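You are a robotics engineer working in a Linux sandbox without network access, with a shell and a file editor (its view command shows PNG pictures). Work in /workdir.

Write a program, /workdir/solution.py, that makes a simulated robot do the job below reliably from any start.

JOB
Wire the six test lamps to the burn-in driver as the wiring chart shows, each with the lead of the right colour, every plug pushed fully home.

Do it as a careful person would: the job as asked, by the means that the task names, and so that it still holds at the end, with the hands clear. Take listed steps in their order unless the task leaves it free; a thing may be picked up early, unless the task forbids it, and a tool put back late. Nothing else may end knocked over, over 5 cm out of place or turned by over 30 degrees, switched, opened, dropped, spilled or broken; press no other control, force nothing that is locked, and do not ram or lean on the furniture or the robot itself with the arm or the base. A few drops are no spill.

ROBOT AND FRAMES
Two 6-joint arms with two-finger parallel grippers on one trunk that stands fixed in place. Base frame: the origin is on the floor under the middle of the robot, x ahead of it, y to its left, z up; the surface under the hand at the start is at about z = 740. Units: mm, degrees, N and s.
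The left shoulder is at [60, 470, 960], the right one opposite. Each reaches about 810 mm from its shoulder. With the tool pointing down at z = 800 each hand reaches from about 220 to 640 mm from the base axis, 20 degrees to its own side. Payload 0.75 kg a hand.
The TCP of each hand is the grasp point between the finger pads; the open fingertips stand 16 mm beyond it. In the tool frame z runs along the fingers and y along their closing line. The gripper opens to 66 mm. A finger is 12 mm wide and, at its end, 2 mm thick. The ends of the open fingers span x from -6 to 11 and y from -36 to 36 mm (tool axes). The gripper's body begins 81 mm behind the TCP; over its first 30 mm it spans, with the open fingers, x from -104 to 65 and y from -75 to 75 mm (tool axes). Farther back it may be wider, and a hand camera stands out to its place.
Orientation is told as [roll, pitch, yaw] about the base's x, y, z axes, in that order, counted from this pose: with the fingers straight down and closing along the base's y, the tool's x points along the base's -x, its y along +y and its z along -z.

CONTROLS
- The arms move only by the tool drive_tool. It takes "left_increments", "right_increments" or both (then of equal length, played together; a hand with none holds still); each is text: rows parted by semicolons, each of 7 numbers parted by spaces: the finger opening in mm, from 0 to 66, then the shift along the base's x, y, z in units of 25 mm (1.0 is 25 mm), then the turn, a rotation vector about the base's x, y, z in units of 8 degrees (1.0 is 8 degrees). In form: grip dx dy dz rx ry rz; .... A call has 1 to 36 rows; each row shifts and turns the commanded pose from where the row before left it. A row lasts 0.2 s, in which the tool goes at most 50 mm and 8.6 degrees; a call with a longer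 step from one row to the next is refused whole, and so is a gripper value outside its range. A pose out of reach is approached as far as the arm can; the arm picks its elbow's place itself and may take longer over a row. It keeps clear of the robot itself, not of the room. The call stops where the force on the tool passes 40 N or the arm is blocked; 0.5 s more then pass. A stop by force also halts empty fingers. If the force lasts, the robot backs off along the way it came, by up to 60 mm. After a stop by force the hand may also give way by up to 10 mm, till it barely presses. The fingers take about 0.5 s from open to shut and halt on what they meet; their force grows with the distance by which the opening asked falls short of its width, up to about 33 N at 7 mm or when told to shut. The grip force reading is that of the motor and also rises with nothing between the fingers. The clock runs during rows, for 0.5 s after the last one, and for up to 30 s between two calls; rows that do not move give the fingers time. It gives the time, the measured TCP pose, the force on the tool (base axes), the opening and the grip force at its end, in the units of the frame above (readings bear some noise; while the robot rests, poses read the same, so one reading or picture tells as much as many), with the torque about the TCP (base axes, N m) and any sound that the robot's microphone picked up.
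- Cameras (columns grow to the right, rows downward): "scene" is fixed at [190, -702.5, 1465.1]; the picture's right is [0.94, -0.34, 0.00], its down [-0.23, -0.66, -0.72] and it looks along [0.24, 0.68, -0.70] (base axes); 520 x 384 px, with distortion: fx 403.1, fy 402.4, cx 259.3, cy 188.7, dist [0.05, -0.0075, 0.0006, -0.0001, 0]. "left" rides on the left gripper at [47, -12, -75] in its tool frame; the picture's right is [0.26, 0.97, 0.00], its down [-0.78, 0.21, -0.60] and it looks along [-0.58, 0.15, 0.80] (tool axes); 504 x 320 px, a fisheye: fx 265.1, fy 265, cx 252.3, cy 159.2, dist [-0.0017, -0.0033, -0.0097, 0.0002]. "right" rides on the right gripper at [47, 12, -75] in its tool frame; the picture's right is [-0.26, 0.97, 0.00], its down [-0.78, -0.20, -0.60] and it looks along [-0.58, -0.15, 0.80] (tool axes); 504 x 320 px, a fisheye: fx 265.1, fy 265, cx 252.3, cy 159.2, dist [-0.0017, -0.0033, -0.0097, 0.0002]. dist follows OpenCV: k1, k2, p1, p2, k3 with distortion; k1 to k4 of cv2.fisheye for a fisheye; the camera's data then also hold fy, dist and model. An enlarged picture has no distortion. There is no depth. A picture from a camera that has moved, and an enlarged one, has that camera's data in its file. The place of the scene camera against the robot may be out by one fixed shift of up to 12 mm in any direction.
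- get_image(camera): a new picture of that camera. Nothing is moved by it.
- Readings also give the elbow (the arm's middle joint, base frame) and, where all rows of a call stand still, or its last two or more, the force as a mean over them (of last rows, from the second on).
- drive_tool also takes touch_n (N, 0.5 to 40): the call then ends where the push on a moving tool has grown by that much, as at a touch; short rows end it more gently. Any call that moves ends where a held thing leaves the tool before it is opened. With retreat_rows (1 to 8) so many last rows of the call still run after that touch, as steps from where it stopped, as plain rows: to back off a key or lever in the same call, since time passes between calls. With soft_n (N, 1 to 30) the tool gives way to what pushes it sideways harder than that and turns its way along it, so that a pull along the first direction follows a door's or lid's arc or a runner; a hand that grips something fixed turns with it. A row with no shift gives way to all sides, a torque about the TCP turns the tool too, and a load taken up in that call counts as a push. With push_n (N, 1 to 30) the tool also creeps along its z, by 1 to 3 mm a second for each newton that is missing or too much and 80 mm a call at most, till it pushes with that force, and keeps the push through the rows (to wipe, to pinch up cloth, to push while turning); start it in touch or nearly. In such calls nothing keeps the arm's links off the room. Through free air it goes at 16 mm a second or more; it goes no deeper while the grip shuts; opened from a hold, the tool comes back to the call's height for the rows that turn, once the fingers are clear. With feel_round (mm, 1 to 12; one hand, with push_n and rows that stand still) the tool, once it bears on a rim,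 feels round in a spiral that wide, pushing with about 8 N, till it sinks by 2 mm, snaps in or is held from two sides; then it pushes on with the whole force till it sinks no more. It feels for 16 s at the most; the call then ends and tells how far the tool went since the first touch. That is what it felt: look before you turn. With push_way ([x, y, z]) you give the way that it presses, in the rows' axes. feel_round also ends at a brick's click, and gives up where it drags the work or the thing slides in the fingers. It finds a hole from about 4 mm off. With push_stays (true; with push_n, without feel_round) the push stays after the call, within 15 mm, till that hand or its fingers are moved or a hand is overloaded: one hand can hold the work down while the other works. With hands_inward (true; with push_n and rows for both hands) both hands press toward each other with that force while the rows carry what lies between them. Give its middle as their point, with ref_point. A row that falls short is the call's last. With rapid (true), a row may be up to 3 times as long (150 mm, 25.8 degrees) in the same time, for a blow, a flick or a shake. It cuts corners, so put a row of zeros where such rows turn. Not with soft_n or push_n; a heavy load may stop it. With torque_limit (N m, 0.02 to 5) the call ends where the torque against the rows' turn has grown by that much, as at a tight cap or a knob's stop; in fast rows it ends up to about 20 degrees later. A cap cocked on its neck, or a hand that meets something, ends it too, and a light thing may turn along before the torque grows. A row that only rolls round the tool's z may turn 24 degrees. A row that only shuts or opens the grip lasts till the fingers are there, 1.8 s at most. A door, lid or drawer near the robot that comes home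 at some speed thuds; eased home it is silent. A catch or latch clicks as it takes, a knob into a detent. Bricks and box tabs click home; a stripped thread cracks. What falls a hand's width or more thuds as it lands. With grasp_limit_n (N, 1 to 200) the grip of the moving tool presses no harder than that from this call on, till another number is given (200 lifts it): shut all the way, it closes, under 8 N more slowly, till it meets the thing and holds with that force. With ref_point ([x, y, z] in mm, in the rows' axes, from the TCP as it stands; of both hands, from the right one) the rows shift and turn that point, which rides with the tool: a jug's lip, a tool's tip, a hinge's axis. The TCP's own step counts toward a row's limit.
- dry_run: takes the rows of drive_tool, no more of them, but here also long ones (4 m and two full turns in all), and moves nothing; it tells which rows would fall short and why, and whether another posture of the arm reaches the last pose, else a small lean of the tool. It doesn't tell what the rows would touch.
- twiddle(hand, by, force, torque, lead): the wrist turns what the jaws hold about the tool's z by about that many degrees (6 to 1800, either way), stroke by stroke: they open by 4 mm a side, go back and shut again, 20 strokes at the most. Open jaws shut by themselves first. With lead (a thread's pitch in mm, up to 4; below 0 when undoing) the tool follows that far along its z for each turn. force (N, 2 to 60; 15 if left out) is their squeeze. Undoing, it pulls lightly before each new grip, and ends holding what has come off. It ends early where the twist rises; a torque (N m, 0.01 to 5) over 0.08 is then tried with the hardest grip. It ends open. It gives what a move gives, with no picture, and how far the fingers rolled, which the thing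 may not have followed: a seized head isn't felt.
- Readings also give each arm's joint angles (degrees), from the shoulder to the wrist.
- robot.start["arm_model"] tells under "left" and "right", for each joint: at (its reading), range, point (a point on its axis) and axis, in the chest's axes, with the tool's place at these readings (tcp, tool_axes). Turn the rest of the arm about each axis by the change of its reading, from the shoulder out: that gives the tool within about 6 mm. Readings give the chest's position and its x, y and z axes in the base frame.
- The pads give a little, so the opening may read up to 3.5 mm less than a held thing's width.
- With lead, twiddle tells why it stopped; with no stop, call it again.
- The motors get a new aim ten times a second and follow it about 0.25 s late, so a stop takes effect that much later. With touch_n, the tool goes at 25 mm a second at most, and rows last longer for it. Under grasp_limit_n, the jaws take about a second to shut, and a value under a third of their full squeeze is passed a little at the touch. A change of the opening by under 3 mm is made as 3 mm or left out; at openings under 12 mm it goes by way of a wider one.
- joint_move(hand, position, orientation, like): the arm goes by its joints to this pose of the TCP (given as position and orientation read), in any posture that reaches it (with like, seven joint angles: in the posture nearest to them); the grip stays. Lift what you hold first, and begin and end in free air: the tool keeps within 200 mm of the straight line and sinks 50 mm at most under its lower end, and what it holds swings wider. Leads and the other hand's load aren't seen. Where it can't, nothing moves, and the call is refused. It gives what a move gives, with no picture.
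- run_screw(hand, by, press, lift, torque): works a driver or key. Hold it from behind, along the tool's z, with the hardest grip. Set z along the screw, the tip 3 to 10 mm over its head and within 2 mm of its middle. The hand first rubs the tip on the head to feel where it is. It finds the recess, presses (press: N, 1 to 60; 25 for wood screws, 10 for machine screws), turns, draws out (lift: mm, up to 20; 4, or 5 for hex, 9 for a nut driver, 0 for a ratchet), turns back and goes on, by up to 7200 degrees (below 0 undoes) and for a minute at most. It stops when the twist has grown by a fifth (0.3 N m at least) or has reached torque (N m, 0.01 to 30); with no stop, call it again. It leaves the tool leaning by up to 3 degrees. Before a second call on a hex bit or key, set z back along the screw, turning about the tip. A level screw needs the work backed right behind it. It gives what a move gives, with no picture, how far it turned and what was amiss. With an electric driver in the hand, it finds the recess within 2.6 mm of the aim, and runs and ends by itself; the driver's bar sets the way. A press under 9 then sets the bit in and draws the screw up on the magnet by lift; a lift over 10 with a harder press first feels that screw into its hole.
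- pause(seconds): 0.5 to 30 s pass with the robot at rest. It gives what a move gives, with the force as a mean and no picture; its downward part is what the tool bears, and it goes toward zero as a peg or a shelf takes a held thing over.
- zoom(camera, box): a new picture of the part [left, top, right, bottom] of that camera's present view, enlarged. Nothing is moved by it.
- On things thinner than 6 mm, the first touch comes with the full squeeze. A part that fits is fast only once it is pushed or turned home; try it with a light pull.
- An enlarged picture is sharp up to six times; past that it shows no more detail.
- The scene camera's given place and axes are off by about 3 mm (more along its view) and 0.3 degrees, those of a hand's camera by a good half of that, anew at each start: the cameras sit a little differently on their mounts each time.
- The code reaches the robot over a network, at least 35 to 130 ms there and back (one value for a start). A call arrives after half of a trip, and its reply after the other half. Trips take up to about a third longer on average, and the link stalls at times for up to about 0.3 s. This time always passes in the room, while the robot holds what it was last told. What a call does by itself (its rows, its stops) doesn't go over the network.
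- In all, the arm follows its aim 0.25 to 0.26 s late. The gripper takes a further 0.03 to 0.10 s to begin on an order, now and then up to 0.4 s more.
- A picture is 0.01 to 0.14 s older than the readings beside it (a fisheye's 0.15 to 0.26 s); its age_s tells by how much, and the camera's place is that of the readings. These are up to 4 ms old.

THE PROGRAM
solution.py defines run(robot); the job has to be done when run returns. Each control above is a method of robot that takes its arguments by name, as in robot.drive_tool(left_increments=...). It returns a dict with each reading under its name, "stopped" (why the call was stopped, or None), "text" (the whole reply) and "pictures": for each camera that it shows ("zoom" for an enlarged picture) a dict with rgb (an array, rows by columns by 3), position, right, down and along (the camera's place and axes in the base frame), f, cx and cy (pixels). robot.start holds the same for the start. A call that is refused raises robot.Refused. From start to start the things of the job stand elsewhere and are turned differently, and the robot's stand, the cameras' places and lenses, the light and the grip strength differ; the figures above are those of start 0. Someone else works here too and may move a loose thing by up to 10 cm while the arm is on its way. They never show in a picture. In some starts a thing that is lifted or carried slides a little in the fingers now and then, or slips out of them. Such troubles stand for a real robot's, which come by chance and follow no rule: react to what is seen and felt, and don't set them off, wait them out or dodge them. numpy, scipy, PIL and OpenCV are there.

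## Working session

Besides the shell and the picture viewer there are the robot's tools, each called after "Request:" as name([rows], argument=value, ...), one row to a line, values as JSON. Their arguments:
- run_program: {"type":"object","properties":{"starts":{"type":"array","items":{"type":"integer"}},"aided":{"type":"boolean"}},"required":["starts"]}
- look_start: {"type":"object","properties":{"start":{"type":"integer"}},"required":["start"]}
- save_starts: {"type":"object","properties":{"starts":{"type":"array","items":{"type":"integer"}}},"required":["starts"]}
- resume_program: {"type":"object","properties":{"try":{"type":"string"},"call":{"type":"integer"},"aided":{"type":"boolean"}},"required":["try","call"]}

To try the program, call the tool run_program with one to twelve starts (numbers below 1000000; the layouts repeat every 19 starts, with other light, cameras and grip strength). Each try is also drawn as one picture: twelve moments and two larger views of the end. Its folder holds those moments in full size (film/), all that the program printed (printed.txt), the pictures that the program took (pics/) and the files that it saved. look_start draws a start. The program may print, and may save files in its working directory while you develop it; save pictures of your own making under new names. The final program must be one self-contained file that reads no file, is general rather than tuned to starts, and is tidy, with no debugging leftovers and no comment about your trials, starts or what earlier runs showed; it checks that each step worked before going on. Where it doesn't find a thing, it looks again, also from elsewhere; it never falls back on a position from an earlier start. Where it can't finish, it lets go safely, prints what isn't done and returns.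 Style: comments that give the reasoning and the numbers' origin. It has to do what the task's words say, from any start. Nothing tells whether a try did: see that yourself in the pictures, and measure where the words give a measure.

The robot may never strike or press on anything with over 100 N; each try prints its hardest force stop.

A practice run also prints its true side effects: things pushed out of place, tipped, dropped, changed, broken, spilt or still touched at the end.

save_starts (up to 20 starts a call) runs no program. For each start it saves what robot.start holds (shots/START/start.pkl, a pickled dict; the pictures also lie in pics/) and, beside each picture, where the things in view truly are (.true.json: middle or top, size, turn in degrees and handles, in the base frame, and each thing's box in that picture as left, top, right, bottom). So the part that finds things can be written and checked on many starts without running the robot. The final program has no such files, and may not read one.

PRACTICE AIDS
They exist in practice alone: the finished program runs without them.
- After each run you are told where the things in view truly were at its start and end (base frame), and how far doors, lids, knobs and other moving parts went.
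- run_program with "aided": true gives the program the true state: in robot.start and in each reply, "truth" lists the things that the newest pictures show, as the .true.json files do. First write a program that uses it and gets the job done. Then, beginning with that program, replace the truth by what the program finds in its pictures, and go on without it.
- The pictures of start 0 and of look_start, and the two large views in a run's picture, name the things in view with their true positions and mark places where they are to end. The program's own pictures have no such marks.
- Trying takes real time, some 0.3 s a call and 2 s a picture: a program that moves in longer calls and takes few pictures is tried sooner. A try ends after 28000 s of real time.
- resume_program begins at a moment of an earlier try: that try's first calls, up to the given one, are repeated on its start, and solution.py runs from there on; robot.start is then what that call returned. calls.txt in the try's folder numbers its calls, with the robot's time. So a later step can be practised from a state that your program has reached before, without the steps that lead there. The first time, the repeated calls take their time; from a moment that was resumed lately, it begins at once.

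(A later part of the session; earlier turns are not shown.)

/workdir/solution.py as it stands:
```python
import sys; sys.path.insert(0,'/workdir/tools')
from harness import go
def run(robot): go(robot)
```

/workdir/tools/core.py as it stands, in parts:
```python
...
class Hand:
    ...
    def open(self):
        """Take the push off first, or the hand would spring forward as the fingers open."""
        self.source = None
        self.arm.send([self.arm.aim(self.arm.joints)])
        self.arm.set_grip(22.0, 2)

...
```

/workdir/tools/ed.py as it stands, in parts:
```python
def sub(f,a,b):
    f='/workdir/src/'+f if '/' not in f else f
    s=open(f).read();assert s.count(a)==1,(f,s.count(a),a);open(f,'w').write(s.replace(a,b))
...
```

```bash
cd /workdir && cat src/p6_hand.py
```

```text
# ---------------------------------------------------------------- handling a plug

# Corners of the hand that could meet a lamp (tool axes, one side). Those of a finger count from
# its inner face; the others are the rail, the housing and the camera.
FINGER_CORNERS = np.array([(-3, 2, 16), (8, 2, 16), (-26, 33, -45), (28, 33, -45)])
BODY_CORNERS = np.array([(-20, 77, -72), (22, 77, -72), (-30, 77, -95), (30, 77, -95),
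                         (-35, 25, -85), (-104, 25, -97), (65, 25, -70)])
LAMP_HEIGHT = 120.0
PITCHES = (10, 15, 20, 25, 30, 35)  # less: knuckles meet the panel; more: fingers meet the table
ROLLS = (0, 8, 16, 24)              # toward the arm's own shoulder, which shortens its reach
SKEWS = (0, 15, -15, 30, -30, 45, -45)  # of the hand against a plug; closing turns the plug
TWIST = np.linspace(0.0, 12.0, 5)   # the roll, row by row, that goes with a push


def planned_hold(pitch):
    """Where the plug's front face is to lie in the tool's axes, for a hand pitched like this.

    The fingertips end 1.5 mm over the table, and the knuckles 4 mm behind the front face.
    """
    sine, cosine = np.sin(np.radians(pitch)), np.cos(np.radians(pitch))
    ahead = max(16.0, 26 * cosine - 45 * sine + 4)
    below = FINGERTIP * cosine + 7.5 * sine + 1.5 - HALF_WIDTH
    return np.array([ahead, 0.0, -below]) @ hand_axes(pitch)


def grasp_pose(middle, heading, pitch):
    axes = hand_axes(pitch, 0, heading)
    return middle + BODY / 2 * direction(heading) - axes @ planned_hold(pitch), axes


def grasp_opening(skew):
    """Leaves some 5 mm to each side of the body."""
    return 25.0 + abs(skew) / 3


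def shifted(pose, shift):
    return pose[0] + shift, pose[1]


def backed(pose, distance):
    """The pose drawn back along the fingers."""
    return shifted(pose, -distance * pose[1][:, 2])


class Hand:
    """What one arm does with a plug."""

    def __init__(self, arm):
        self.arm = arm
        self.sockets = Sockets(arm)
        self.front, self.pitch = None, None  # of the plug at the fingers, as in planned_hold
        self.source = None                   # the pose in which a carried plug can be put back

    def cost(self, pose, opening=2 * HALF_WIDTH):
        """The arm's strain in a pose; inf if the hand would touch a lamp or the driver."""
        side = np.vstack([FINGER_CORNERS + opening / 2 * Y, BODY_CORNERS])
        corners = pose[0] + np.vstack([side, side * [1, -1, 1]]) @ pose[1].T
        low = corners[:, 2] < self.sockets.table + LAMP_HEIGHT + 3
        return np.inf if np.any(low & (self.sockets.gap(corners) < 2)) else self.arm.strain(*pose)

    def grasp_cost(self, plug, pitch, skew):
        pose = grasp_pose(plug.middle, plug.heading + skew, pitch)
        return self.cost(pose, grasp_opening(skew)) + (skew / 33) ** 2

    def socket_pose(self, name, gap, roll, pitch=None):
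        """The pose that holds a plug's front face that far before a hole, in line with it.

        It is for the plug at the fingers, or with a pitch for one that is held as planned.
        """
        front, pitch = (self.front, self.pitch) if pitch is None else (planned_hold(pitch), pitch)
        axes = hand_axes(pitch, -roll * self.arm.side, self.sockets.heading)
        return self.sockets.point(gap, self.sockets.along[name], SOCKET_HEIGHT) - axes @ front, axes

    def best_roll(self, name, pitch):
        """(cost, roll) for plugging in there; only a hole seen from close by will do."""
        if self.sockets.trust.get(name, 0.0) < 1.5:
            return np.inf, 0
        return min((self.cost(self.socket_pose(name, 0, roll, pitch))
                    + roll / 100 + ((pitch - 22) / 25) ** 2, roll) for roll in ROLLS)

    def best_lean(self, name):
        """(cost, roll, pitch) for working at a socket."""
        return min((*self.best_roll(name, pitch), pitch) for pitch in PITCHES)

    def travel(self, pose, height=95.0, **options):
        """Go to a pose by way of that height over the table, above the plugs already in."""
        position, axes = self.arm.pose
        level = self.sockets.table + height
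        over = [(np.r_[p[:2], level], a) for p, a in ((position, axes), pose) if p[2] < level - 2]
        self.arm.move(*over, pose, **options)

    def viewpoint(self, spot):
        """(cost, pose) to see a spot between the open fingertips, from 200 mm."""
        sight = np.array([-36.0, 12.0 * self.arm.side, 105.0])
        options = []
        for pitch, roll in itertools.product((-10, 0, 10, 20), (0, 15, 30)):
            axes = hand_axes(pitch, -roll * self.arm.side)
            pose = spot - axes @ sight, axes
            options.append((self.cost(pose, 66.0) + (pitch + 10 + roll) / 50, pose))
        return min(options, key=lambda option: option[0])

    def face(self, spot):
        cost, pose = self.viewpoint(spot)
        if cost == np.inf:
            raise Setback(f"the {self.arm.hand} camera cannot look at {np.round(spot)}")
        self.arm.grip = 66.0
        self.travel(pose, still=1)

    def holding(self):
        """The body is 14 mm wide, 16 over its corners, and the pads give by up to 3.5 mm."""
        return self.arm.grip == 0 and 10.5 <= self.arm.opening <= 15.0

    def close_on(self, pose, pitch):
        """Shut the fingers where they are, which is only nearly the planned pose."""
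        self.pitch = pitch
        self.front = planned_hold(pitch) + (pose[0] - self.arm.pose[0]) @ pose[1] * [1, 0, 1]
        self.arm.set_grip(0.0)
        if not self.holding():
            raise Setback(f"the fingers closed to {self.arm.opening} mm, which is no plug")

    def find_again(self, view, plug):
        """The same plug in a new view; someone may have moved it since."""
        near = [new for new in view.plugs(plug.colour) if abs(wrap(new.heading - plug.heading)) < 25
                and np.linalg.norm((new.middle - plug.middle)[:2]) < 30]
        if not near:
            raise Setback(f"the {plug.colour} plug is no longer where it was seen")
        return min(near, key=lambda new: np.linalg.norm(new.middle - plug.middle))

    def crowding(self, place, filled):
        """Above 1, fingers at this place would meet the panel, or a plug in a socket above it.

        At the sockets' height the open fingers are 35 mm wide to each side.
        """
        gap, along = self.sockets.gap(place), place @ self.sockets.axes[:, 1]
        apart = [np.hypot(max(gap - 45, 0), along - self.sockets.along.get(name, np.inf))
                 for name in filled]
        return (38 / max(min(apart + [gap + 12]), 10)) ** 3

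    def plan_draw(self, view, plug, filled, toward):
        """The best pose to pinch a plug's cable, and the pull that brings the plug into the open."""
        path = view.cable(plug)
        room = view.room(plug, path)

        def lack(place, wanted):
            return max(1 - view.sample(room, place, 0, 1, 1).item() / wanted, 0)

        plans = []
        for place, heading in path[6::2]:
            tips = np.r_[place[:2], self.sockets.table - 1.0]  # they must touch to get under it
            leans = [(hand_axes(pitch, 0, wrap(2 * (heading + skew)) / 2), (pitch + abs(skew)) / 60)
                     for pitch in (0, 12, 24) for skew in (0, 20, -20)]
            poses = [((tips - axes @ (5, 0, FINGERTIP), axes), odd) for axes, odd in leans]
            pinching, pose = min(((self.cost(pose) + odd, pose) for pose, odd in poses),
                                 key=lambda option: option[0])
            length = np.linalg.norm(plug.middle - place)
            pinching += 8 * lack(place, 17) + self.crowding(place, filled) + length / 150
            for swing, distance in itertools.product((0, 20, -20, 40, -40), range(35, 130, 15)):
                pull = -distance * direction(swing)
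                end = place + pull + length * unit(plug.middle - place - pull)  # it trails behind
                crossing = np.mean(view.sample(room, place + pull / 2, swing, distance, 1) < 5)
                plans.append((pinching + crossing * distance / 20 + 4 * lack(end, 36)
                              + self.crowding(end, filled) + distance / 300
                              + max(self.sockets.gap(end) - 170, 0) / 25
                              + abs(end[1] - toward) / 300, pose, pull))
        for cost, pose, pull in sorted(plans, key=lambda plan: plan[0]):
            if cost < 10 and self.cost(shifted(pose, pull)) < 4:
                TRACE("draw", view, plug, path, cost, pose, pull)
                return pose, pull
        raise Setback(f"the {plug.colour} cable offers no free stretch")

    def draw_clear(self, plug, filled, toward):
        """Draw a hemmed-in plug by its cable, low over the mat, out from under the others."""
        arm = self.arm
        self.face(plug.middle - 45 * X - 20 * direction(plug.heading))
        view = TableView(arm.look(), self.sockets)
        with contextlib.suppress(Setback):  # it may be hidden from here; its cable will do
            plug = self.find_again(view, plug)
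        pose, pull = self.plan_draw(view, plug, filled, toward)
        arm.grip = 18.0
        arm.move(shifted(pose, 70 * Z), shifted(pose, 12 * Z), free=False)
        arm.move(pose, step=6, free=False)
        arm.set_grip(2.0)  # on 4 mm that is some 9 N: a cable that is caught slips through
        TRACE("note", "pinch", round(arm.pose[0][2] - pose[0][2], 1), arm.opening)
        arm.move(shifted(pose, 7 * Z), shifted(pose, 7 * Z + pull), step=12, free=False)
        self.let_go()

    def take(self, plug, pitch, skew):
        """Pick a plug up by its sides, after another look from close by."""
        arm = self.arm
        arm.grip = 50.0
        self.travel(backed(grasp_pose(plug.middle, plug.heading + skew, pitch), 75), 80, still=1)
        _, middle, heading, _ = self.find_again(TableView(arm.look(), self.sockets), plug)
        pose = grasp_pose(middle, heading + skew, pitch)
        # Other cables may hang over the plug. Shut fingers cannot straddle one; they come down
        # over the pin, sweep backward 5 mm above the body, and open only then.
        over = shifted(pose, (2 * HALF_WIDTH + 3.5) * Z)
        entries = (shifted(over, ahead * direction(heading)) for ahead in (18, 9))
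        entry = next((p for p in entries if self.cost(p) < self.cost(over) + 1), over)
        arm.grip = 3.0
        arm.move(shifted(entry, 45 * Z), entry, over, step=20, free=False)
        TRACE("over", arm.pose[0] - over[0])
        arm.set_grip(grasp_opening(skew), 1)
        arm.move(pose, step=8, free=False)
        TRACE("down", arm.pose[0] - pose[0])
        if arm.pose[0][2] - pose[0][2] > 4.5:
            raise Setback(f"the fingers do not get down beside the {colour} plug")
        self.close_on(pose, pitch)
        self.source = pose

    def pull_out(self, name):
        """Take a plug that hangs in its socket but would not go home, to set it in afresh."""
        _, roll, pitch = self.best_lean(name)
        pose = self.socket_pose(name, 4, roll, pitch)
        self.arm.grip = 30.0
        self.travel(backed(pose, 45))
        self.arm.move(shifted(pose, -3 * Z), step=12, free=False)  # such a plug droops
        self.close_on(pose, pitch)
        below = self.sockets.point(80, self.sockets.along[name], HALF_WIDTH)
        self.source = grasp_pose(below, self.sockets.heading, pitch)
        self.arm.move(self.socket_pose(name, 35, roll), step=5, free=False)

    def measure_hold(self):
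        """See how the plug lies in the fingers: it may have slid or tilted on the way."""
        if not self.holding():
            raise Setback("the plug has slipped out of the fingers")
        tcp, tool = self.arm.pose
        front, axes = tcp + tool @ self.front, tool @ hand_axes(self.pitch).T
        picture = self.arm.zoom(front - 16 * axes[:, 0], 24)
        score, seen, tilt = fit_outline(picture, front, axes, (0, 6, -6, 11, -11, 16, -16))
        TRACE("hold", self, picture, front, axes, score, seen, tilt)
        if score < 0.4:
            raise Setback("the plug does not lie in the fingers as it should")
        self.front, self.pitch = (seen - tcp) @ tool, self.pitch - tilt

    def plug_gap(self):
        """How far the front face of the plug at the fingers is from the panel."""
        tcp, tool = self.arm.pose
        return self.sockets.gap(tcp + tool @ self.front)

    def press(self, name, force, rolls, aside=0.0):
        """Push the plug along the hole with a force, while the hand goes through these rolls.

        The joints are springs: each is told to lead by what gives its share of that force.
        Merely aiming deeper would tilt the plug, since the wrist is the softest. Twisting frees
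        both the pin and the joints from their friction.
        """
        arm, inward = self.arm, self.sockets.axes[:, 0]
        gap, joints, poses = self.plug_gap(), arm.joints, []
        for index, roll in enumerate(rolls):
            pose = shifted(self.socket_pose(name, gap - bool(index and force), roll), aside)
            ahead = arm.inverse(*pose, joints)
            if ahead is None:
                raise Setback(f"socket {name} is out of reach")
            if index:
                arm.head(ahead - joints)
                _, _, hinges, pivots = arm.chain(ahead)
                levers = (self.sockets.hole(name) - pivots) / 1000
                poses.append(arm.aim(ahead, np.sum(hinges * np.cross(levers, force * inward), 1)))
            joints = ahead
        with contextlib.suppress(Setback):  # with the joints' friction, it may read over 40 N
            arm.send(poses, still=1)
        TRACE("press", self, name, force, rolls[-1])

    def plug_in(self, name):
        """Carry the held plug to a socket, set its pin into the hole and push it home."""
        arm, (_, left, _) = self.arm, self.sockets.axes.T
        _, roll = self.best_roll(name, self.pitch)
        arm.snapped = False
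        # The hole takes a pin that is 2 mm off. After a miss the next tries go round it.
        for aside in (0 * Z, 0 * Z, 2.5 * Z, -2.5 * Z, 2.5 * left, -2.5 * left):
            self.travel(shifted(self.socket_pose(name, 60, roll), 30 * Z), height=85, still=1)
            self.measure_hold()
            if self.cost(self.socket_pose(name, 5, roll)) > 4:
                raise Setback("the plug has slid too far in the fingers")
            # Come down close to the panel, inside the cables that hang in front of it.
            near, nearer, touch = (shifted(self.socket_pose(name, gap, roll), aside)
                                   for gap in (20, PIN + 3, PIN - 3))
            arm.move(shifted(near, 25 * Z), near, step=20, free=False)
            arm.move(nearer, step=5)
            TRACE("before", self, name)
            arm.move(touch, step=3, free=False)
            self.press(name, 7, [roll, roll], aside)
            if self.plug_gap() < PIN - 0.5:
                self.press(name, 17, roll + TWIST, aside)  # the fingers slip from 20 N on
            if arm.snapped or self.plug_gap() < PIN / 2:
                self.open()
                return self.push_home(name, roll, self.pitch)
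            arm.move(near, step=6, free=False)
        raise Setback(f"the pin did not find socket {name}")

    def push_home(self, name, roll, pitch):
        """Push a plug from behind, the fingertips astride its sleeve, harder till it snaps."""
        arm = self.arm
        self.pitch = pitch
        self.front = FINGER_CORNERS[0] * [1, 0, 1] + (BODY * X + 2 * Z) @ hand_axes(pitch)
        arm.move(self.socket_pose(name, PIN, roll), step=12, free=False)
        TRACE("before", self, name)
        arm.set_grip(8.0, 1)  # the sleeve is 8.7 mm thick where it meets the body
        arm.move(self.socket_pose(name, 1, roll), step=4, free=False)
        for force in (20, 26, 32, 38, 38):
            last = arm.snapped  # it snaps 2 mm before its stop, so one more stroke follows
            self.press(name, force, roll + TWIST)
            self.press(name, 0, roll + TWIST[::-1])
            if last or self.plug_gap() < -6:
                break
        gap = self.plug_gap()  # a plug waits 3 mm out till it snaps; with none, nothing resists
        self.let_go()
        if not -6 < gap < (4.5 if arm.snapped else 1.5):
            raise Setback(f"the plug did not go home in socket {name}")

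    def push_again(self, name):
        _, roll, pitch = self.best_lean(name)
        self.arm.grip, self.arm.snapped = 22.0, False
        self.travel(shifted(self.socket_pose(name, BODY, roll, pitch), 35 * Z))
        self.push_home(name, roll, pitch)

    def inspect(self, name):
        """How far the plug in a socket seems to stand out from the panel; nan if none is seen."""
        inward = self.sockets.axes[:, 0]
        hole = self.sockets.hole(name)
        self.face(hole - 16 * inward)
        picture = self.arm.zoom(hole - 18 * inward, 28)
        score, front, _ = fit_outline(picture, hole, self.sockets.axes, (0,))
        TRACE("inspect", self, name, picture, score, front, 0)
        return self.sockets.gap(front) if score > 0.4 else np.nan

    def lay_down(self, pose):
        self.travel(shifted(pose, 2 * Z), free=False)
        self.let_go()

    def open(self):
        """Take the push off first, or the hand would spring forward as the fingers open."""
        self.source = None
        self.arm.send([self.arm.aim(self.arm.joints)])
        self.arm.set_grip(22.0, 2)

    def let_go(self):
        self.open()
        self.arm.move(backed(self.arm.pose, 45), step=20, free=False)

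    def recover(self):
        """After a setback: put a carried plug back, and get the open hand into free air."""
        for _ in range(4):
            source, self.source = self.source, None
            try:
                if source and self.arm.opening > 2:
                    self.lay_down(source)
                elif self.arm.pose[0][2] < self.sockets.table + 80:
                    self.let_go()
                return
            except Setback as trouble:
                print(trouble)
```

```bash
cd /workdir && cat src/p7_job.py tools/harness.py tools/rec.py tools/build.py tools/pic.py tools/ed.py tools/mont.py
```

```text
# ---------------------------------------------------------------- the job

TRIES = 14     # for each socket
CABLE = 420.0  # a lead's length, from the pictures


class Job:
    """Decides which plug goes next and with which hand, and keeps track of what is done."""

    def __init__(self, robot):
        left, right = Arm(robot, "left"), Arm(robot, "right")
        left.other, right.other = right, left
        self.hands = [Hand(left), Hand(right)]
        self.busy = None       # the hand that is over the work
        self.colours = {}      # socket: the colour that the chart wants there
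        self.holes = {}        # socket: its place
        self.loose = {}        # socket: where its plug was last seen
        self.home = {}         # socket: how far its plug seemed to stand out when just pushed home
        self.doubtful = set()  # sockets in which a plug may hang without being home
        self.tries = dict.fromkeys(GLYPHS, 0)
        self.history = {name: [] for name in GLYPHS}  # "draw", or a grasp as (hand, pitch, skew)

    def use(self, hand):
        """One hand works at a time; the other waits at its rest."""
        if self.busy not in (None, hand):
            self.busy.travel(self.busy.arm.rest)
        self.busy = hand
        return hand

    def attempt(self, step, *arguments, times=1):
        """Run a step till it works, at most so many times; tell whether it did."""
        for _ in range(times):
            try:
                step(*arguments)
                return True
            except Setback as trouble:
                print(trouble)
                if self.busy:
                    self.busy.recover()
        return False

    def survey(self, hand):
        self.use(hand).arm.grip = 66.0
        hand.sockets.survey()

    def learn_wiring(self):
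        chart = read_chart(self.use(hand).sockets for hand in self.hands[::-1])
        print("chart:", chart)
        for colour, names in chart.items():
            for name in names:
                sockets = self.hand_for(name).sockets
                if name in sockets.along:
                    self.colours[name], self.holes[name] = colour, sockets.hole(name)
                    self.loose[name] = sockets.point(100, sockets.along[name], HALF_WIDTH)

    @functools.cache
    def hand_for(self, name):
        return min(self.hands, key=lambda hand: hand.best_lean(name))

    def open_sockets(self, colour=None):
        return [name for name, wanted in self.colours.items()
                if name not in self.home and colour in (None, wanted)]

    def spots(self, gap):
        """Places to look at that cover a strip of the mat, from right to left."""
        return [self.hands[int(along <= 0)].sockets.point(gap, along, HALF_WIDTH)
                for along in range(-360, 361, 120)]

    def view(self, spot, liked):
        hand = self.use(min(self.hands, key=lambda h: h.viewpoint(spot)[0] - 1.5 * (h is liked)))
        hand.face(spot)
        return TableView(hand.arm.look(), hand.sockets)

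    def new_plugs(self, view, colour, known):
        """The plugs of a colour in a view that are neither known nor in a socket."""
        eye = view.picture.position
        seated = [view.sockets.hole(name) - gap * X - eye for name in self.home for gap in (10, 25)
                  if self.colours[name] == colour and name in view.sockets.along]
        return [plug for plug in view.plugs(colour)
                if all(np.linalg.norm(np.cross(unit(plug.middle - eye), w)) > 12 for w in seated)
                and all(np.linalg.norm((plug.middle - other.middle)[:2]) > 25 for other in known)]

    def allot(self, colour, plugs):
        """{socket: plug}. Least squares keeps left and right, so the cable makes no loop."""
        names = self.open_sockets(colour)
        apart = np.subtract.outer([self.loose[n][1] for n in names], [p.middle[1] for p in plugs])
        pairs = {names[i]: plugs[k] for i, k in zip(*linear_sum_assignment(apart ** 2))}
        self.loose.update((name, plug.middle) for name, plug in pairs.items())
        return pairs

    def scan(self):
        """Learn roughly where all plugs lie; one that hides is taken to be beside its twin."""
        views = [self.view(spot, self.busy) for spot in self.spots(100)]
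        for colour in TINTS:
            plugs = []
            for view in views:
                plugs += self.new_plugs(view, colour, plugs)
            TRACE("scan", colour, plugs)
            if len(plugs) == 1:
                plugs.append(plugs[0]._replace(middle=plugs[0].middle + Y))
            self.allot(colour, plugs)

    def find(self, name):
        """The plug for a socket: where it was, from either side of that, else anywhere."""
        colour, last, plugs = self.colours[name], self.loose[name], []
        spots = [last + aside * Y for aside in (0, 60, -60)]
        spots += sorted(self.spots(50) + self.spots(150), key=lambda s: np.linalg.norm(s - last))
        for spot in spots:
            if min(hand.viewpoint(spot)[0] for hand in self.hands) < 5:
                plugs += self.new_plugs(self.view(spot, self.hand_for(name)), colour, plugs)
            if len(plugs) >= len(self.open_sockets(colour)):
                break
        found = self.allot(colour, plugs)
        if name not in found:
            self.tries[name] += 3
            raise Setback(f"no loose {colour} plug was found for socket {name}")
        return found[name]

    def partner(self, name):
        """The socket for the other end of the same lead."""
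        return next((other for other, colour in self.colours.items()
                     if other != name and colour == self.colours[name]), name)

    def harm(self, first, later):
        """How much harder the plug for one socket is to take once another socket is filled."""
        hole, start, plug = self.holes[first], self.loose[first], self.loose[later]
        # A cable leaves its socket straight toward the robot, stiff at first and ever softer.
        back, aside, _ = hole - plug
        harm = np.exp((40 - back) / 45 - (aside / (24 + 0.15 * abs(back))) ** 4)
        passes_over = (hole[1] - plug[1]) * (start[1] - plug[1]) < 0
        if later == self.partner(first):
            # An end that goes far swings the other one round; across it, it makes a loop.
            harm += abs(hole[1] - start[1]) / 1000 + 0.5 * passes_over
        elif passes_over:  # a slack cable drags over the others; a taut one must not be buried
            harm += 0.4 * (0.6 - abs(hole[1] - self.holes[self.partner(first)][1]) / CABLE)
        return harm + 0.25 * max(self.tries[first] - self.tries[later] - 5, 0)

    def next_socket(self):
        """The first of the order that does the least harm in all and leaves few leads half done."""
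        names = frozenset(name for name in self.open_sockets() if self.tries[name] < TRIES)
        harm = {pair: self.harm(*pair) for pair in itertools.permutations(names, 2)}
        partners = {name: self.partner(name) for name in names}

        @functools.cache
        def best(left):
            begun = sum(partners[name] not in left for name in left)
            return min(((sum(harm[name, later] for later in left - {name}) + 0.1 * begun
                         + best(left - {name})[0], name) for name in left), default=(0.0, None))

        return best(names)[1]

    def choose_grasp(self, name, plug, onward):
        """(cost, hand, pitch, skew) of the easiest grasp, other than those that failed."""
        options = []
        for hand, pitch in itertools.product(self.hands, PITCHES):
            then = hand.best_roll(name, pitch)[0] if onward else 0.0
            options += [(then + hand.grasp_cost(plug, pitch, skew)
                         + 0.5 * self.history[name].count((hand, pitch, skew)), hand, pitch, skew)
                        for skew in SKEWS if then < np.inf]
        return min(options, key=lambda option: option[0], default=(np.inf, None, 0, 0))

    def turn_round(self, name, plug):
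        """Lay a plug that cannot go in as it lies nearer to its socket, with the pin forward."""
        cost, hand, pitch, skew = self.choose_grasp(name, plug, onward=False)
        self.history[name].append((hand, pitch, skew))
        if cost > 8:
            raise Setback(f"the {plug.colour} plug lies out of reach")
        way = self.holes[name] - plug.middle
        wanted = plug.middle + (way[0] - 110) * X + np.clip(way[1], -80, 80) * Y
        spot = self.view(wanted, hand).free_spot(wanted)
        spot[2] = hand.sockets.table + HALF_WIDTH
        TRACE("turn", hand, pitch, spot)
        self.use(hand).take(plug, pitch, skew)
        hand.lay_down(grasp_pose(spot, 0.0, pitch))
        self.loose[name] = spot
        self.history[name].append("draw")

    def fetch(self, name):
        """Pick up the plug for a socket and give the hand, or just make the plug easier to take."""
        plug, history = self.find(name), self.history[name]
        cost, hand, pitch, skew = self.choose_grasp(name, plug, onward=True)
        crowding = self.busy.crowding(plug.middle, self.home)
        TRACE("fill", self, name, plug, cost, pitch, skew, hand, crowding)
        failed = history[-1:] not in ([], ["draw"])
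        if (failed or plug.clutter > 25 or crowding > 1 or cost > 3) and history[-2:] != ["draw"] * 2:
            history.append("draw")
            self.busy.draw_clear(plug, self.home, self.holes[name][1])
            self.loose[name] = plug.middle - 50 * X
        elif cost > 5:
            self.turn_round(name, plug)
        else:
            history.append((hand, pitch, skew))
            self.use(hand).take(plug, pitch, skew)
            return hand
        return None

    def fill(self, name):
        if name in self.doubtful:
            self.doubtful.remove(name)
            hand = self.use(self.hand_for(name))
            hand.pull_out(name)
        elif (hand := self.fetch(name)) is None:
            return
        try:
            hand.plug_in(name)
        except Setback:
            hand.recover()
            self.loose[name] = np.r_[hand.arm.pose[0][:2], self.loose[name][2]]
            if np.linalg.norm(self.loose[name] - self.holes[name]) < 110:
                self.doubtful.add(name)
            raise
        self.home[name] = np.nan
        self.home[name] = self.use(self.hand_for(name)).inspect(name)

    def check(self, name):
        """Push a plug again unless it looks as it did; two looks agree to about 1 mm."""
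        hand = self.use(self.hand_for(name))
        if not hand.inspect(name) < min(self.home[name] + 1.5, 4.0):
            try:
                hand.push_again(name)
            except Setback:
                del self.home[name]
                self.doubtful.add(name)
                raise
            self.home[name] = hand.inspect(name)

    def prepare(self):
        for hand in self.hands:
            self.attempt(hand.travel, hand.arm.rest, times=2)
        if all(self.attempt(self.survey, hand, times=3) for hand in self.hands):
            if self.attempt(self.learn_wiring, times=2):
                self.attempt(self.scan, times=2)

    def wire(self):
        for _ in range(3):
            while name := self.next_socket():
                TRACE("state", self)
                self.attempt(self.fill, name)
                self.tries[name] += 1
            # A cable may have pulled at a plug since it went in, so all are looked over.
            done = sorted(self.home, key=lambda name: -self.busy.arm.side * self.holes[name][1])
            for name in done:
                self.attempt(self.check, name)
            if len(self.home) == len(done):
                break


def run(robot):
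    job = Job(robot)
    try:
        job.prepare()
        job.wire()
    except robot.Refused as refusal:
        print("the robot refused a call:", refusal)
        if job.busy:
            job.busy.recover()
    job.attempt(job.use, None, times=3)
    missing = [name for name in GLYPHS if name not in job.home]
    print(f"Not done: no plug is home in {', '.join(missing)}." if missing
          else "All twelve plugs are home.")
    TRACE("end", job)
import sys; sys.path.insert(0,'/workdir/tools')
import core
from core import *
from rec import *
def draw(z,front,axes,txt=''):
    im=np.uint8(z.rgb[...,::-1]).copy()
    for sh in BODY_SHAPE,SLEEVE_SHAPE:
        cv2.polylines(im,[cv2.convexHull(np.int32(16*z.project(front+sh@axes.T)))],True,(255,0,255),1,cv2.LINE_AA,4)
    cv2.putText(im,txt,(5,25),0,.8,(0,255,255),2)
    return im
def go(robot,body=None):
    R=Rec(robot);K=[];F=open('trace.txt','w',buffering=1);t0=time.time()
    def now(): return next((x['time_s'] for _,_,x in R.log[::-1] if 'time_s' in x),0)
    def P(*a): print(*a,end=' ',file=F,flush=True)
    def both(*a):
        if a[0]!='chart:': print('#%d'%len(R.log),*[str(x)[:110] for x in a])
        P('<<',*a,'#%d>>'%len(R.log))
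    core.print=both
    def v(x): return '('+','.join('%.1f'%c for c in x)+')'
    def hook(k,*a):
        if k=='survey':
            s=a[0];P(s.arm.hand,v([s.distance,s.heading,s.table]),' '.join('%s%.1f'%(n+':',t) for n,t in s.trust.items() if t>.9),'t',now(),'\n')
        elif k=='scan': P(a[0][:3],*['(%d,%d,%d)'%(*m[:2],h) for _,m,h,_ in a[1]])
        elif k=='state':
            j=a[0];P('\n#%d t%d'%(len(R.log)-1,now()))
            arms=[h.arm for h in j.hands];S=[h.sockets.sightings for h in j.hands]
            for h in j.hands:h.sockets.sightings={};h.arm.robot=None
            pickle.dump((arms,j),open('state_%d.pkl'%(len(R.log)-1),'wb'))
            for h,s in zip(j.hands,S):h.sockets.sightings=s;h.arm.robot=R
            if now()>LIMIT: raise R.Refused('dev time limit')
        elif k=='fill':
            j,n,(_,m,hd,cl),cost,p,sk,h,cr=a;P(j.colours[n],n,h and h.arm.hand[0],'(%d,%d,%d)'%(m[0],m[1],hd),'c%.1f p%d s%d cl%d cr%.1f'%(cost,p,sk,cl,cr))
        elif k=='over': P('o%.1f'%a[0][2])
        elif k=='down': P('d'+v(a[0]))
        elif k=='hold':
            h,z,f,ax,s,seen,t=a;P('h%.2f'%s+v((seen-f)@ax)+'%d'%t);cv2.imwrite('hold_%03d.jpg'%len(R.log),draw(z,seen,ax@turn(-t*Y),'%d %.2f'%(len(R.log),s)));K.append((k,len(R.log)-1,h.arm.hand,z.position,z.axes,f,ax,h.front,h.pitch))
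        elif k=='before':
            h,n=a;p,T=h.arm.pose;P('b'+v(((p+T@h.front-h.sockets.hole(n))@h.sockets.axes)[1:]))
        elif k=='press':
            h,n,f,r=a;P('F%d:%.1f'%(f,h.plug_gap())+'!'*('snap' in str(R.log[-1][2].get('heard')))+'S'*bool(R.log[-1][2]['stopped']))
        elif k=='turn': P('TURN',a[0].arm.hand,a[1],v(a[2]))
        elif k=='draw':
            V,pl,path,cost,pose,pull=a;P('DRAW n%d c%.1f'%(len(path),cost),v(pose[0][:2]),v(pull[:2]))
            im=cv2.resize(np.uint8(V.picture.sample(V.picture.rgb,V.grid))[...,::-1]*V.picture.shows(V.grid)[...,None],None,fx=2,fy=2);px=lambda p:np.int32(2*(p-V.grid[0,0])@V.sockets.axes[:,:2])
            for p,_ in path: cv2.circle(im,px(p),1,(255,0,255),-1)
            cv2.circle(im,px(pl.middle),4,(255,0,255),1);cv2.arrowedLine(im,px(pose[0]),px(pose[0]+pull),(255,255,0),1);r=np.clip(px(pl.middle)[1],200,1000)
            cv2.imwrite('draw_%03d.jpg'%len(R.log),im[r-200:r+200,60:])
        elif k=='note': P(*a)
        elif k=='inspect':
            h,n,z,s,f,t=a;P('I%s:%.2f'%(n,s)+v(((f-h.sockets.hole(n))@h.sockets.axes)[:2]));cv2.imwrite('insp_%03d.jpg'%len(R.log),draw(z,f,h.sockets.axes@turn(-t*Y),'%s %.2f'%(n,s)));K.append((k,len(R.log)-1,h.arm.hand,z.position,z.axes,h.sockets.hole(n),h.sockets.axes,n))
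            for t in R.log[-1][2].get('truth') or []:
                if t['name'].endswith('plug') and np.linalg.norm(t['centre']-h.sockets.hole(n)+14*X)<19: P('[%s%d]'%(t['name'][:3],t['centre'][0]))
        elif k=='end':
            both('t',now(),'real',int(time.time()-t0),'heard',[str(x['heard'])[:30] for _,_,x in R.log if 'heard' in x and 'snap' not in str(x['heard'])],'snaps',sum('snap' in str(x.get('heard')) for _,_,x in R.log))
    HOOK.append(hook)
    try: (body or core.run)(R)
    finally: R.dump();pickle.dump(K,open('zooms.pkl','wb'))
LIMIT=900
import pickle,numpy as np,time
np.set_printoptions(precision=2,suppress=True,linewidth=200)
class Rec:
    """robot proxy that records calls"""
    def __init__(s,r): s._r=r;s.start=r.start;s.Refused=r.Refused;s.log=[('start',{},r.start)]
    def __getattr__(s,n):
        def f(**k):
            x=getattr(s._r,n)(**k);s.log.append((n,k,x));return x
        return f
    def dump(s): pickle.dump(s.log,open('log.pkl','wb'))
class Replay:
    class Refused(Exception): pass
    def __init__(s,run): s.log=pickle.load(open(f'/workdir/runs/{run}/log.pkl','rb'));s.start=s.log[0][2];s.i=0
    def __getattr__(s,n):
        def f(**k):
            s.i+=1;m,_,x=s.log[s.i];assert m==n,(s.i,m,n);return x
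        return f
def save(obj,arms,tag):
    r=arms[0].robot
    for a in arms:a.robot=None
    pickle.dump(obj,open(f'state_{tag}.pkl','wb'))
    for a in arms:a.robot=r
    print('SAVED',tag,'call',len(r.log)-1)
def restore(R,f):
    obj=pickle.load(open('/workdir/runs/'+f,'rb'))
    for a in obj[0]: a.robot=R
    return obj
import glob,sys,re
txt=''.join(open(f).read() for f in sorted(glob.glob('/workdir/src/p[0-9]*.py'))).replace('@ART@',open('/workdir/tmp/art.txt').read().rstrip(' ')).rstrip()+'\n'
open('/workdir/tools/core.py','w').write(txt+'\nHOOK=[]\ndef TRACE(*a):\n    for h in HOOK: h(*a)\n')
if 'final' in sys.argv: open('/workdir/solution.py','w').write(re.sub(r'(?m)^ *TRACE\(.*\n','',txt))
import sys; sys.path.insert(0,'/workdir/tools')
from rec import *
from mont import mont
def plugs(x,c=''): return ' '.join('%s(%d,%d,%d|%d,%d)'%(t['name'][:3],*t['centre'],(t['yaw']+270)%360-180,t.get('tilt',0)) for t in x.get('truth') or [] if t['name'].endswith('plug') and t['name'].startswith(c))
if __name__=='__main__':
    ims=[];L=[]
    for a in sys.argv[1:]:
        if 'start' in a: R=Replay(a);run=a;continue
        i=int(a)
        while not R.log[i][2].get('pictures'): i+=1
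        P=R.log[i][2]['pictures'];k=R.log[i][1].get('camera');p=P.get('zoom') or P.get(k) or list(P.values())[0]
        ims.append(np.ascontiguousarray(np.uint8(p['rgb'])[...,::-1]));L.append(f'{run} {i}');print(run,i,plugs(R.log[i][2]))
    mont(ims,'/workdir/tmp/m.png',min(len(ims),3 if len(ims)>4 else 2),1.0,L)
def sub(f,a,b):
    f='/workdir/src/'+f if '/' not in f else f
    s=open(f).read();assert s.count(a)==1,(f,s.count(a),a);open(f,'w').write(s.replace(a,b))
def cut(f,a,b,new=''):
    f='/workdir/src/'+f if '/' not in f else f
    s=open(f).read();assert s.count(a)==1,(f,s.count(a),a);i=s.index(a);j=s.index(b,i) if b else len(s);open(f,'w').write(s[:i]+new+s[j:])
import sys, cv2, numpy as np
def mont(files, out, cols=3, scale=1.0, labels=None):
    ims=[cv2.imread(f) if isinstance(f,str) else f for f in files]
    ims=[cv2.resize(i,None,fx=scale,fy=scale,interpolation=cv2.INTER_CUBIC if scale>1 else cv2.INTER_AREA) for i in ims]
    h=max(i.shape[0] for i in ims); w=max(i.shape[1] for i in ims)
    rows=(len(ims)+cols-1)//cols
    M=np.zeros((rows*h,cols*w,3),np.uint8)
    for k,i in enumerate(ims):
        r,c=divmod(k,cols); M[r*h:r*h+i.shape[0],c*w:c*w+i.shape[1]]=i
        if labels: cv2.putText(M,str(labels[k]),(c*w+3,r*h+14),0,0.45,(0,255,255),1,cv2.LINE_AA)
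    cv2.imwrite(out,M)
if __name__=="__main__":
    mont(sys.argv[4:],sys.argv[1],int(sys.argv[2]),float(sys.argv[3]),labels=[f[-22:] for f in sys.argv[4:]])
```

```bash
cd /workdir && python3 - <<'E'
import sys; sys.path.insert(0,'tools')
from ed import *
sub('p6_hand.py','beside the {colour} plug','beside the {plug.colour} plug')
E
python3 tools/build.py; python3 -m pyflakes tools/core.py 2>&1 | head; cat > tools/undef.py <<'E'
import symtable,builtins,sys
src=open(sys.argv[1]).read();t=symtable.symtable(src,'x','exec');G={s.get_name() for s in t.get_symbols() if s.is_assigned() or s.is_imported() or s.is_namespace()}|set(dir(builtins));used=set()
def w(t):
    for s in t.get_symbols():
        if s.is_global() and s.is_referenced():
            used.add(s.get_name())
            if s.get_name() not in G: print('UNDEF',t.get_name(),s.get_name())
        if t.get_type()=='function' and s.is_local() and not s.is_referenced() and s.get_name() not in('_','self') and not any(s.get_name() in [x.get_name() for x in c.get_symbols()] for c in t.get_children()): print('unused',t.get_name(),s.get_name())
    for c in t.get_children(): w(c)
w(t);print('unused globals',G-used-set(dir(builtins)))
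print('long',[i+1 for i,l in enumerate(src.splitlines()) if len(l)>100])
E
python3 tools/undef.py tools/core.py; du -sh runs; rm -f runs/0[01]*/log.pkl
```

```text
python3.13: No module named pyflakes
unused genexpr .0
unused genexpr .0
unused genexpr .0
unused genexpr .0
unused spot_labels plane
unused genexpr .0
unused match face
unused vote agree
unused genexpr .0
unused genexpr .0
unused genexpr .0
unused genexpr .0
unused survey out
unused genexpr .0
unused genexpr .0
unused find_column card
unused __init__ nearest
unused __init__ on_mat
unused genexpr .0
unused genexpr .0
unused genexpr .0
unused genexpr .0
unused genexpr .0
unused fit_outline front
unused fit_outline ahead
unused genexpr .0
unused genexpr .0
unused genexpr .0
unused travel level
unused crowding along
unused plan_draw heading
unused plan_draw tips
unused genexpr .0
unused genexpr .0
unused genexpr .0
unused genexpr .0
unused genexpr .0
unused open_sockets colour
unused spots gap
unused new_plugs known
unused new_plugs seated
unused genexpr .0
unused genexpr .0
unused genexpr .0
unused genexpr .0
unused genexpr .0
unused genexpr .0
unused genexpr .0
unused genexpr .0
unused choose_grasp plug
unused choose_grasp then
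unused genexpr .0
unused globals {'CORNERS', 'run'}
long [1001, 1400]
3.7G	runs
```

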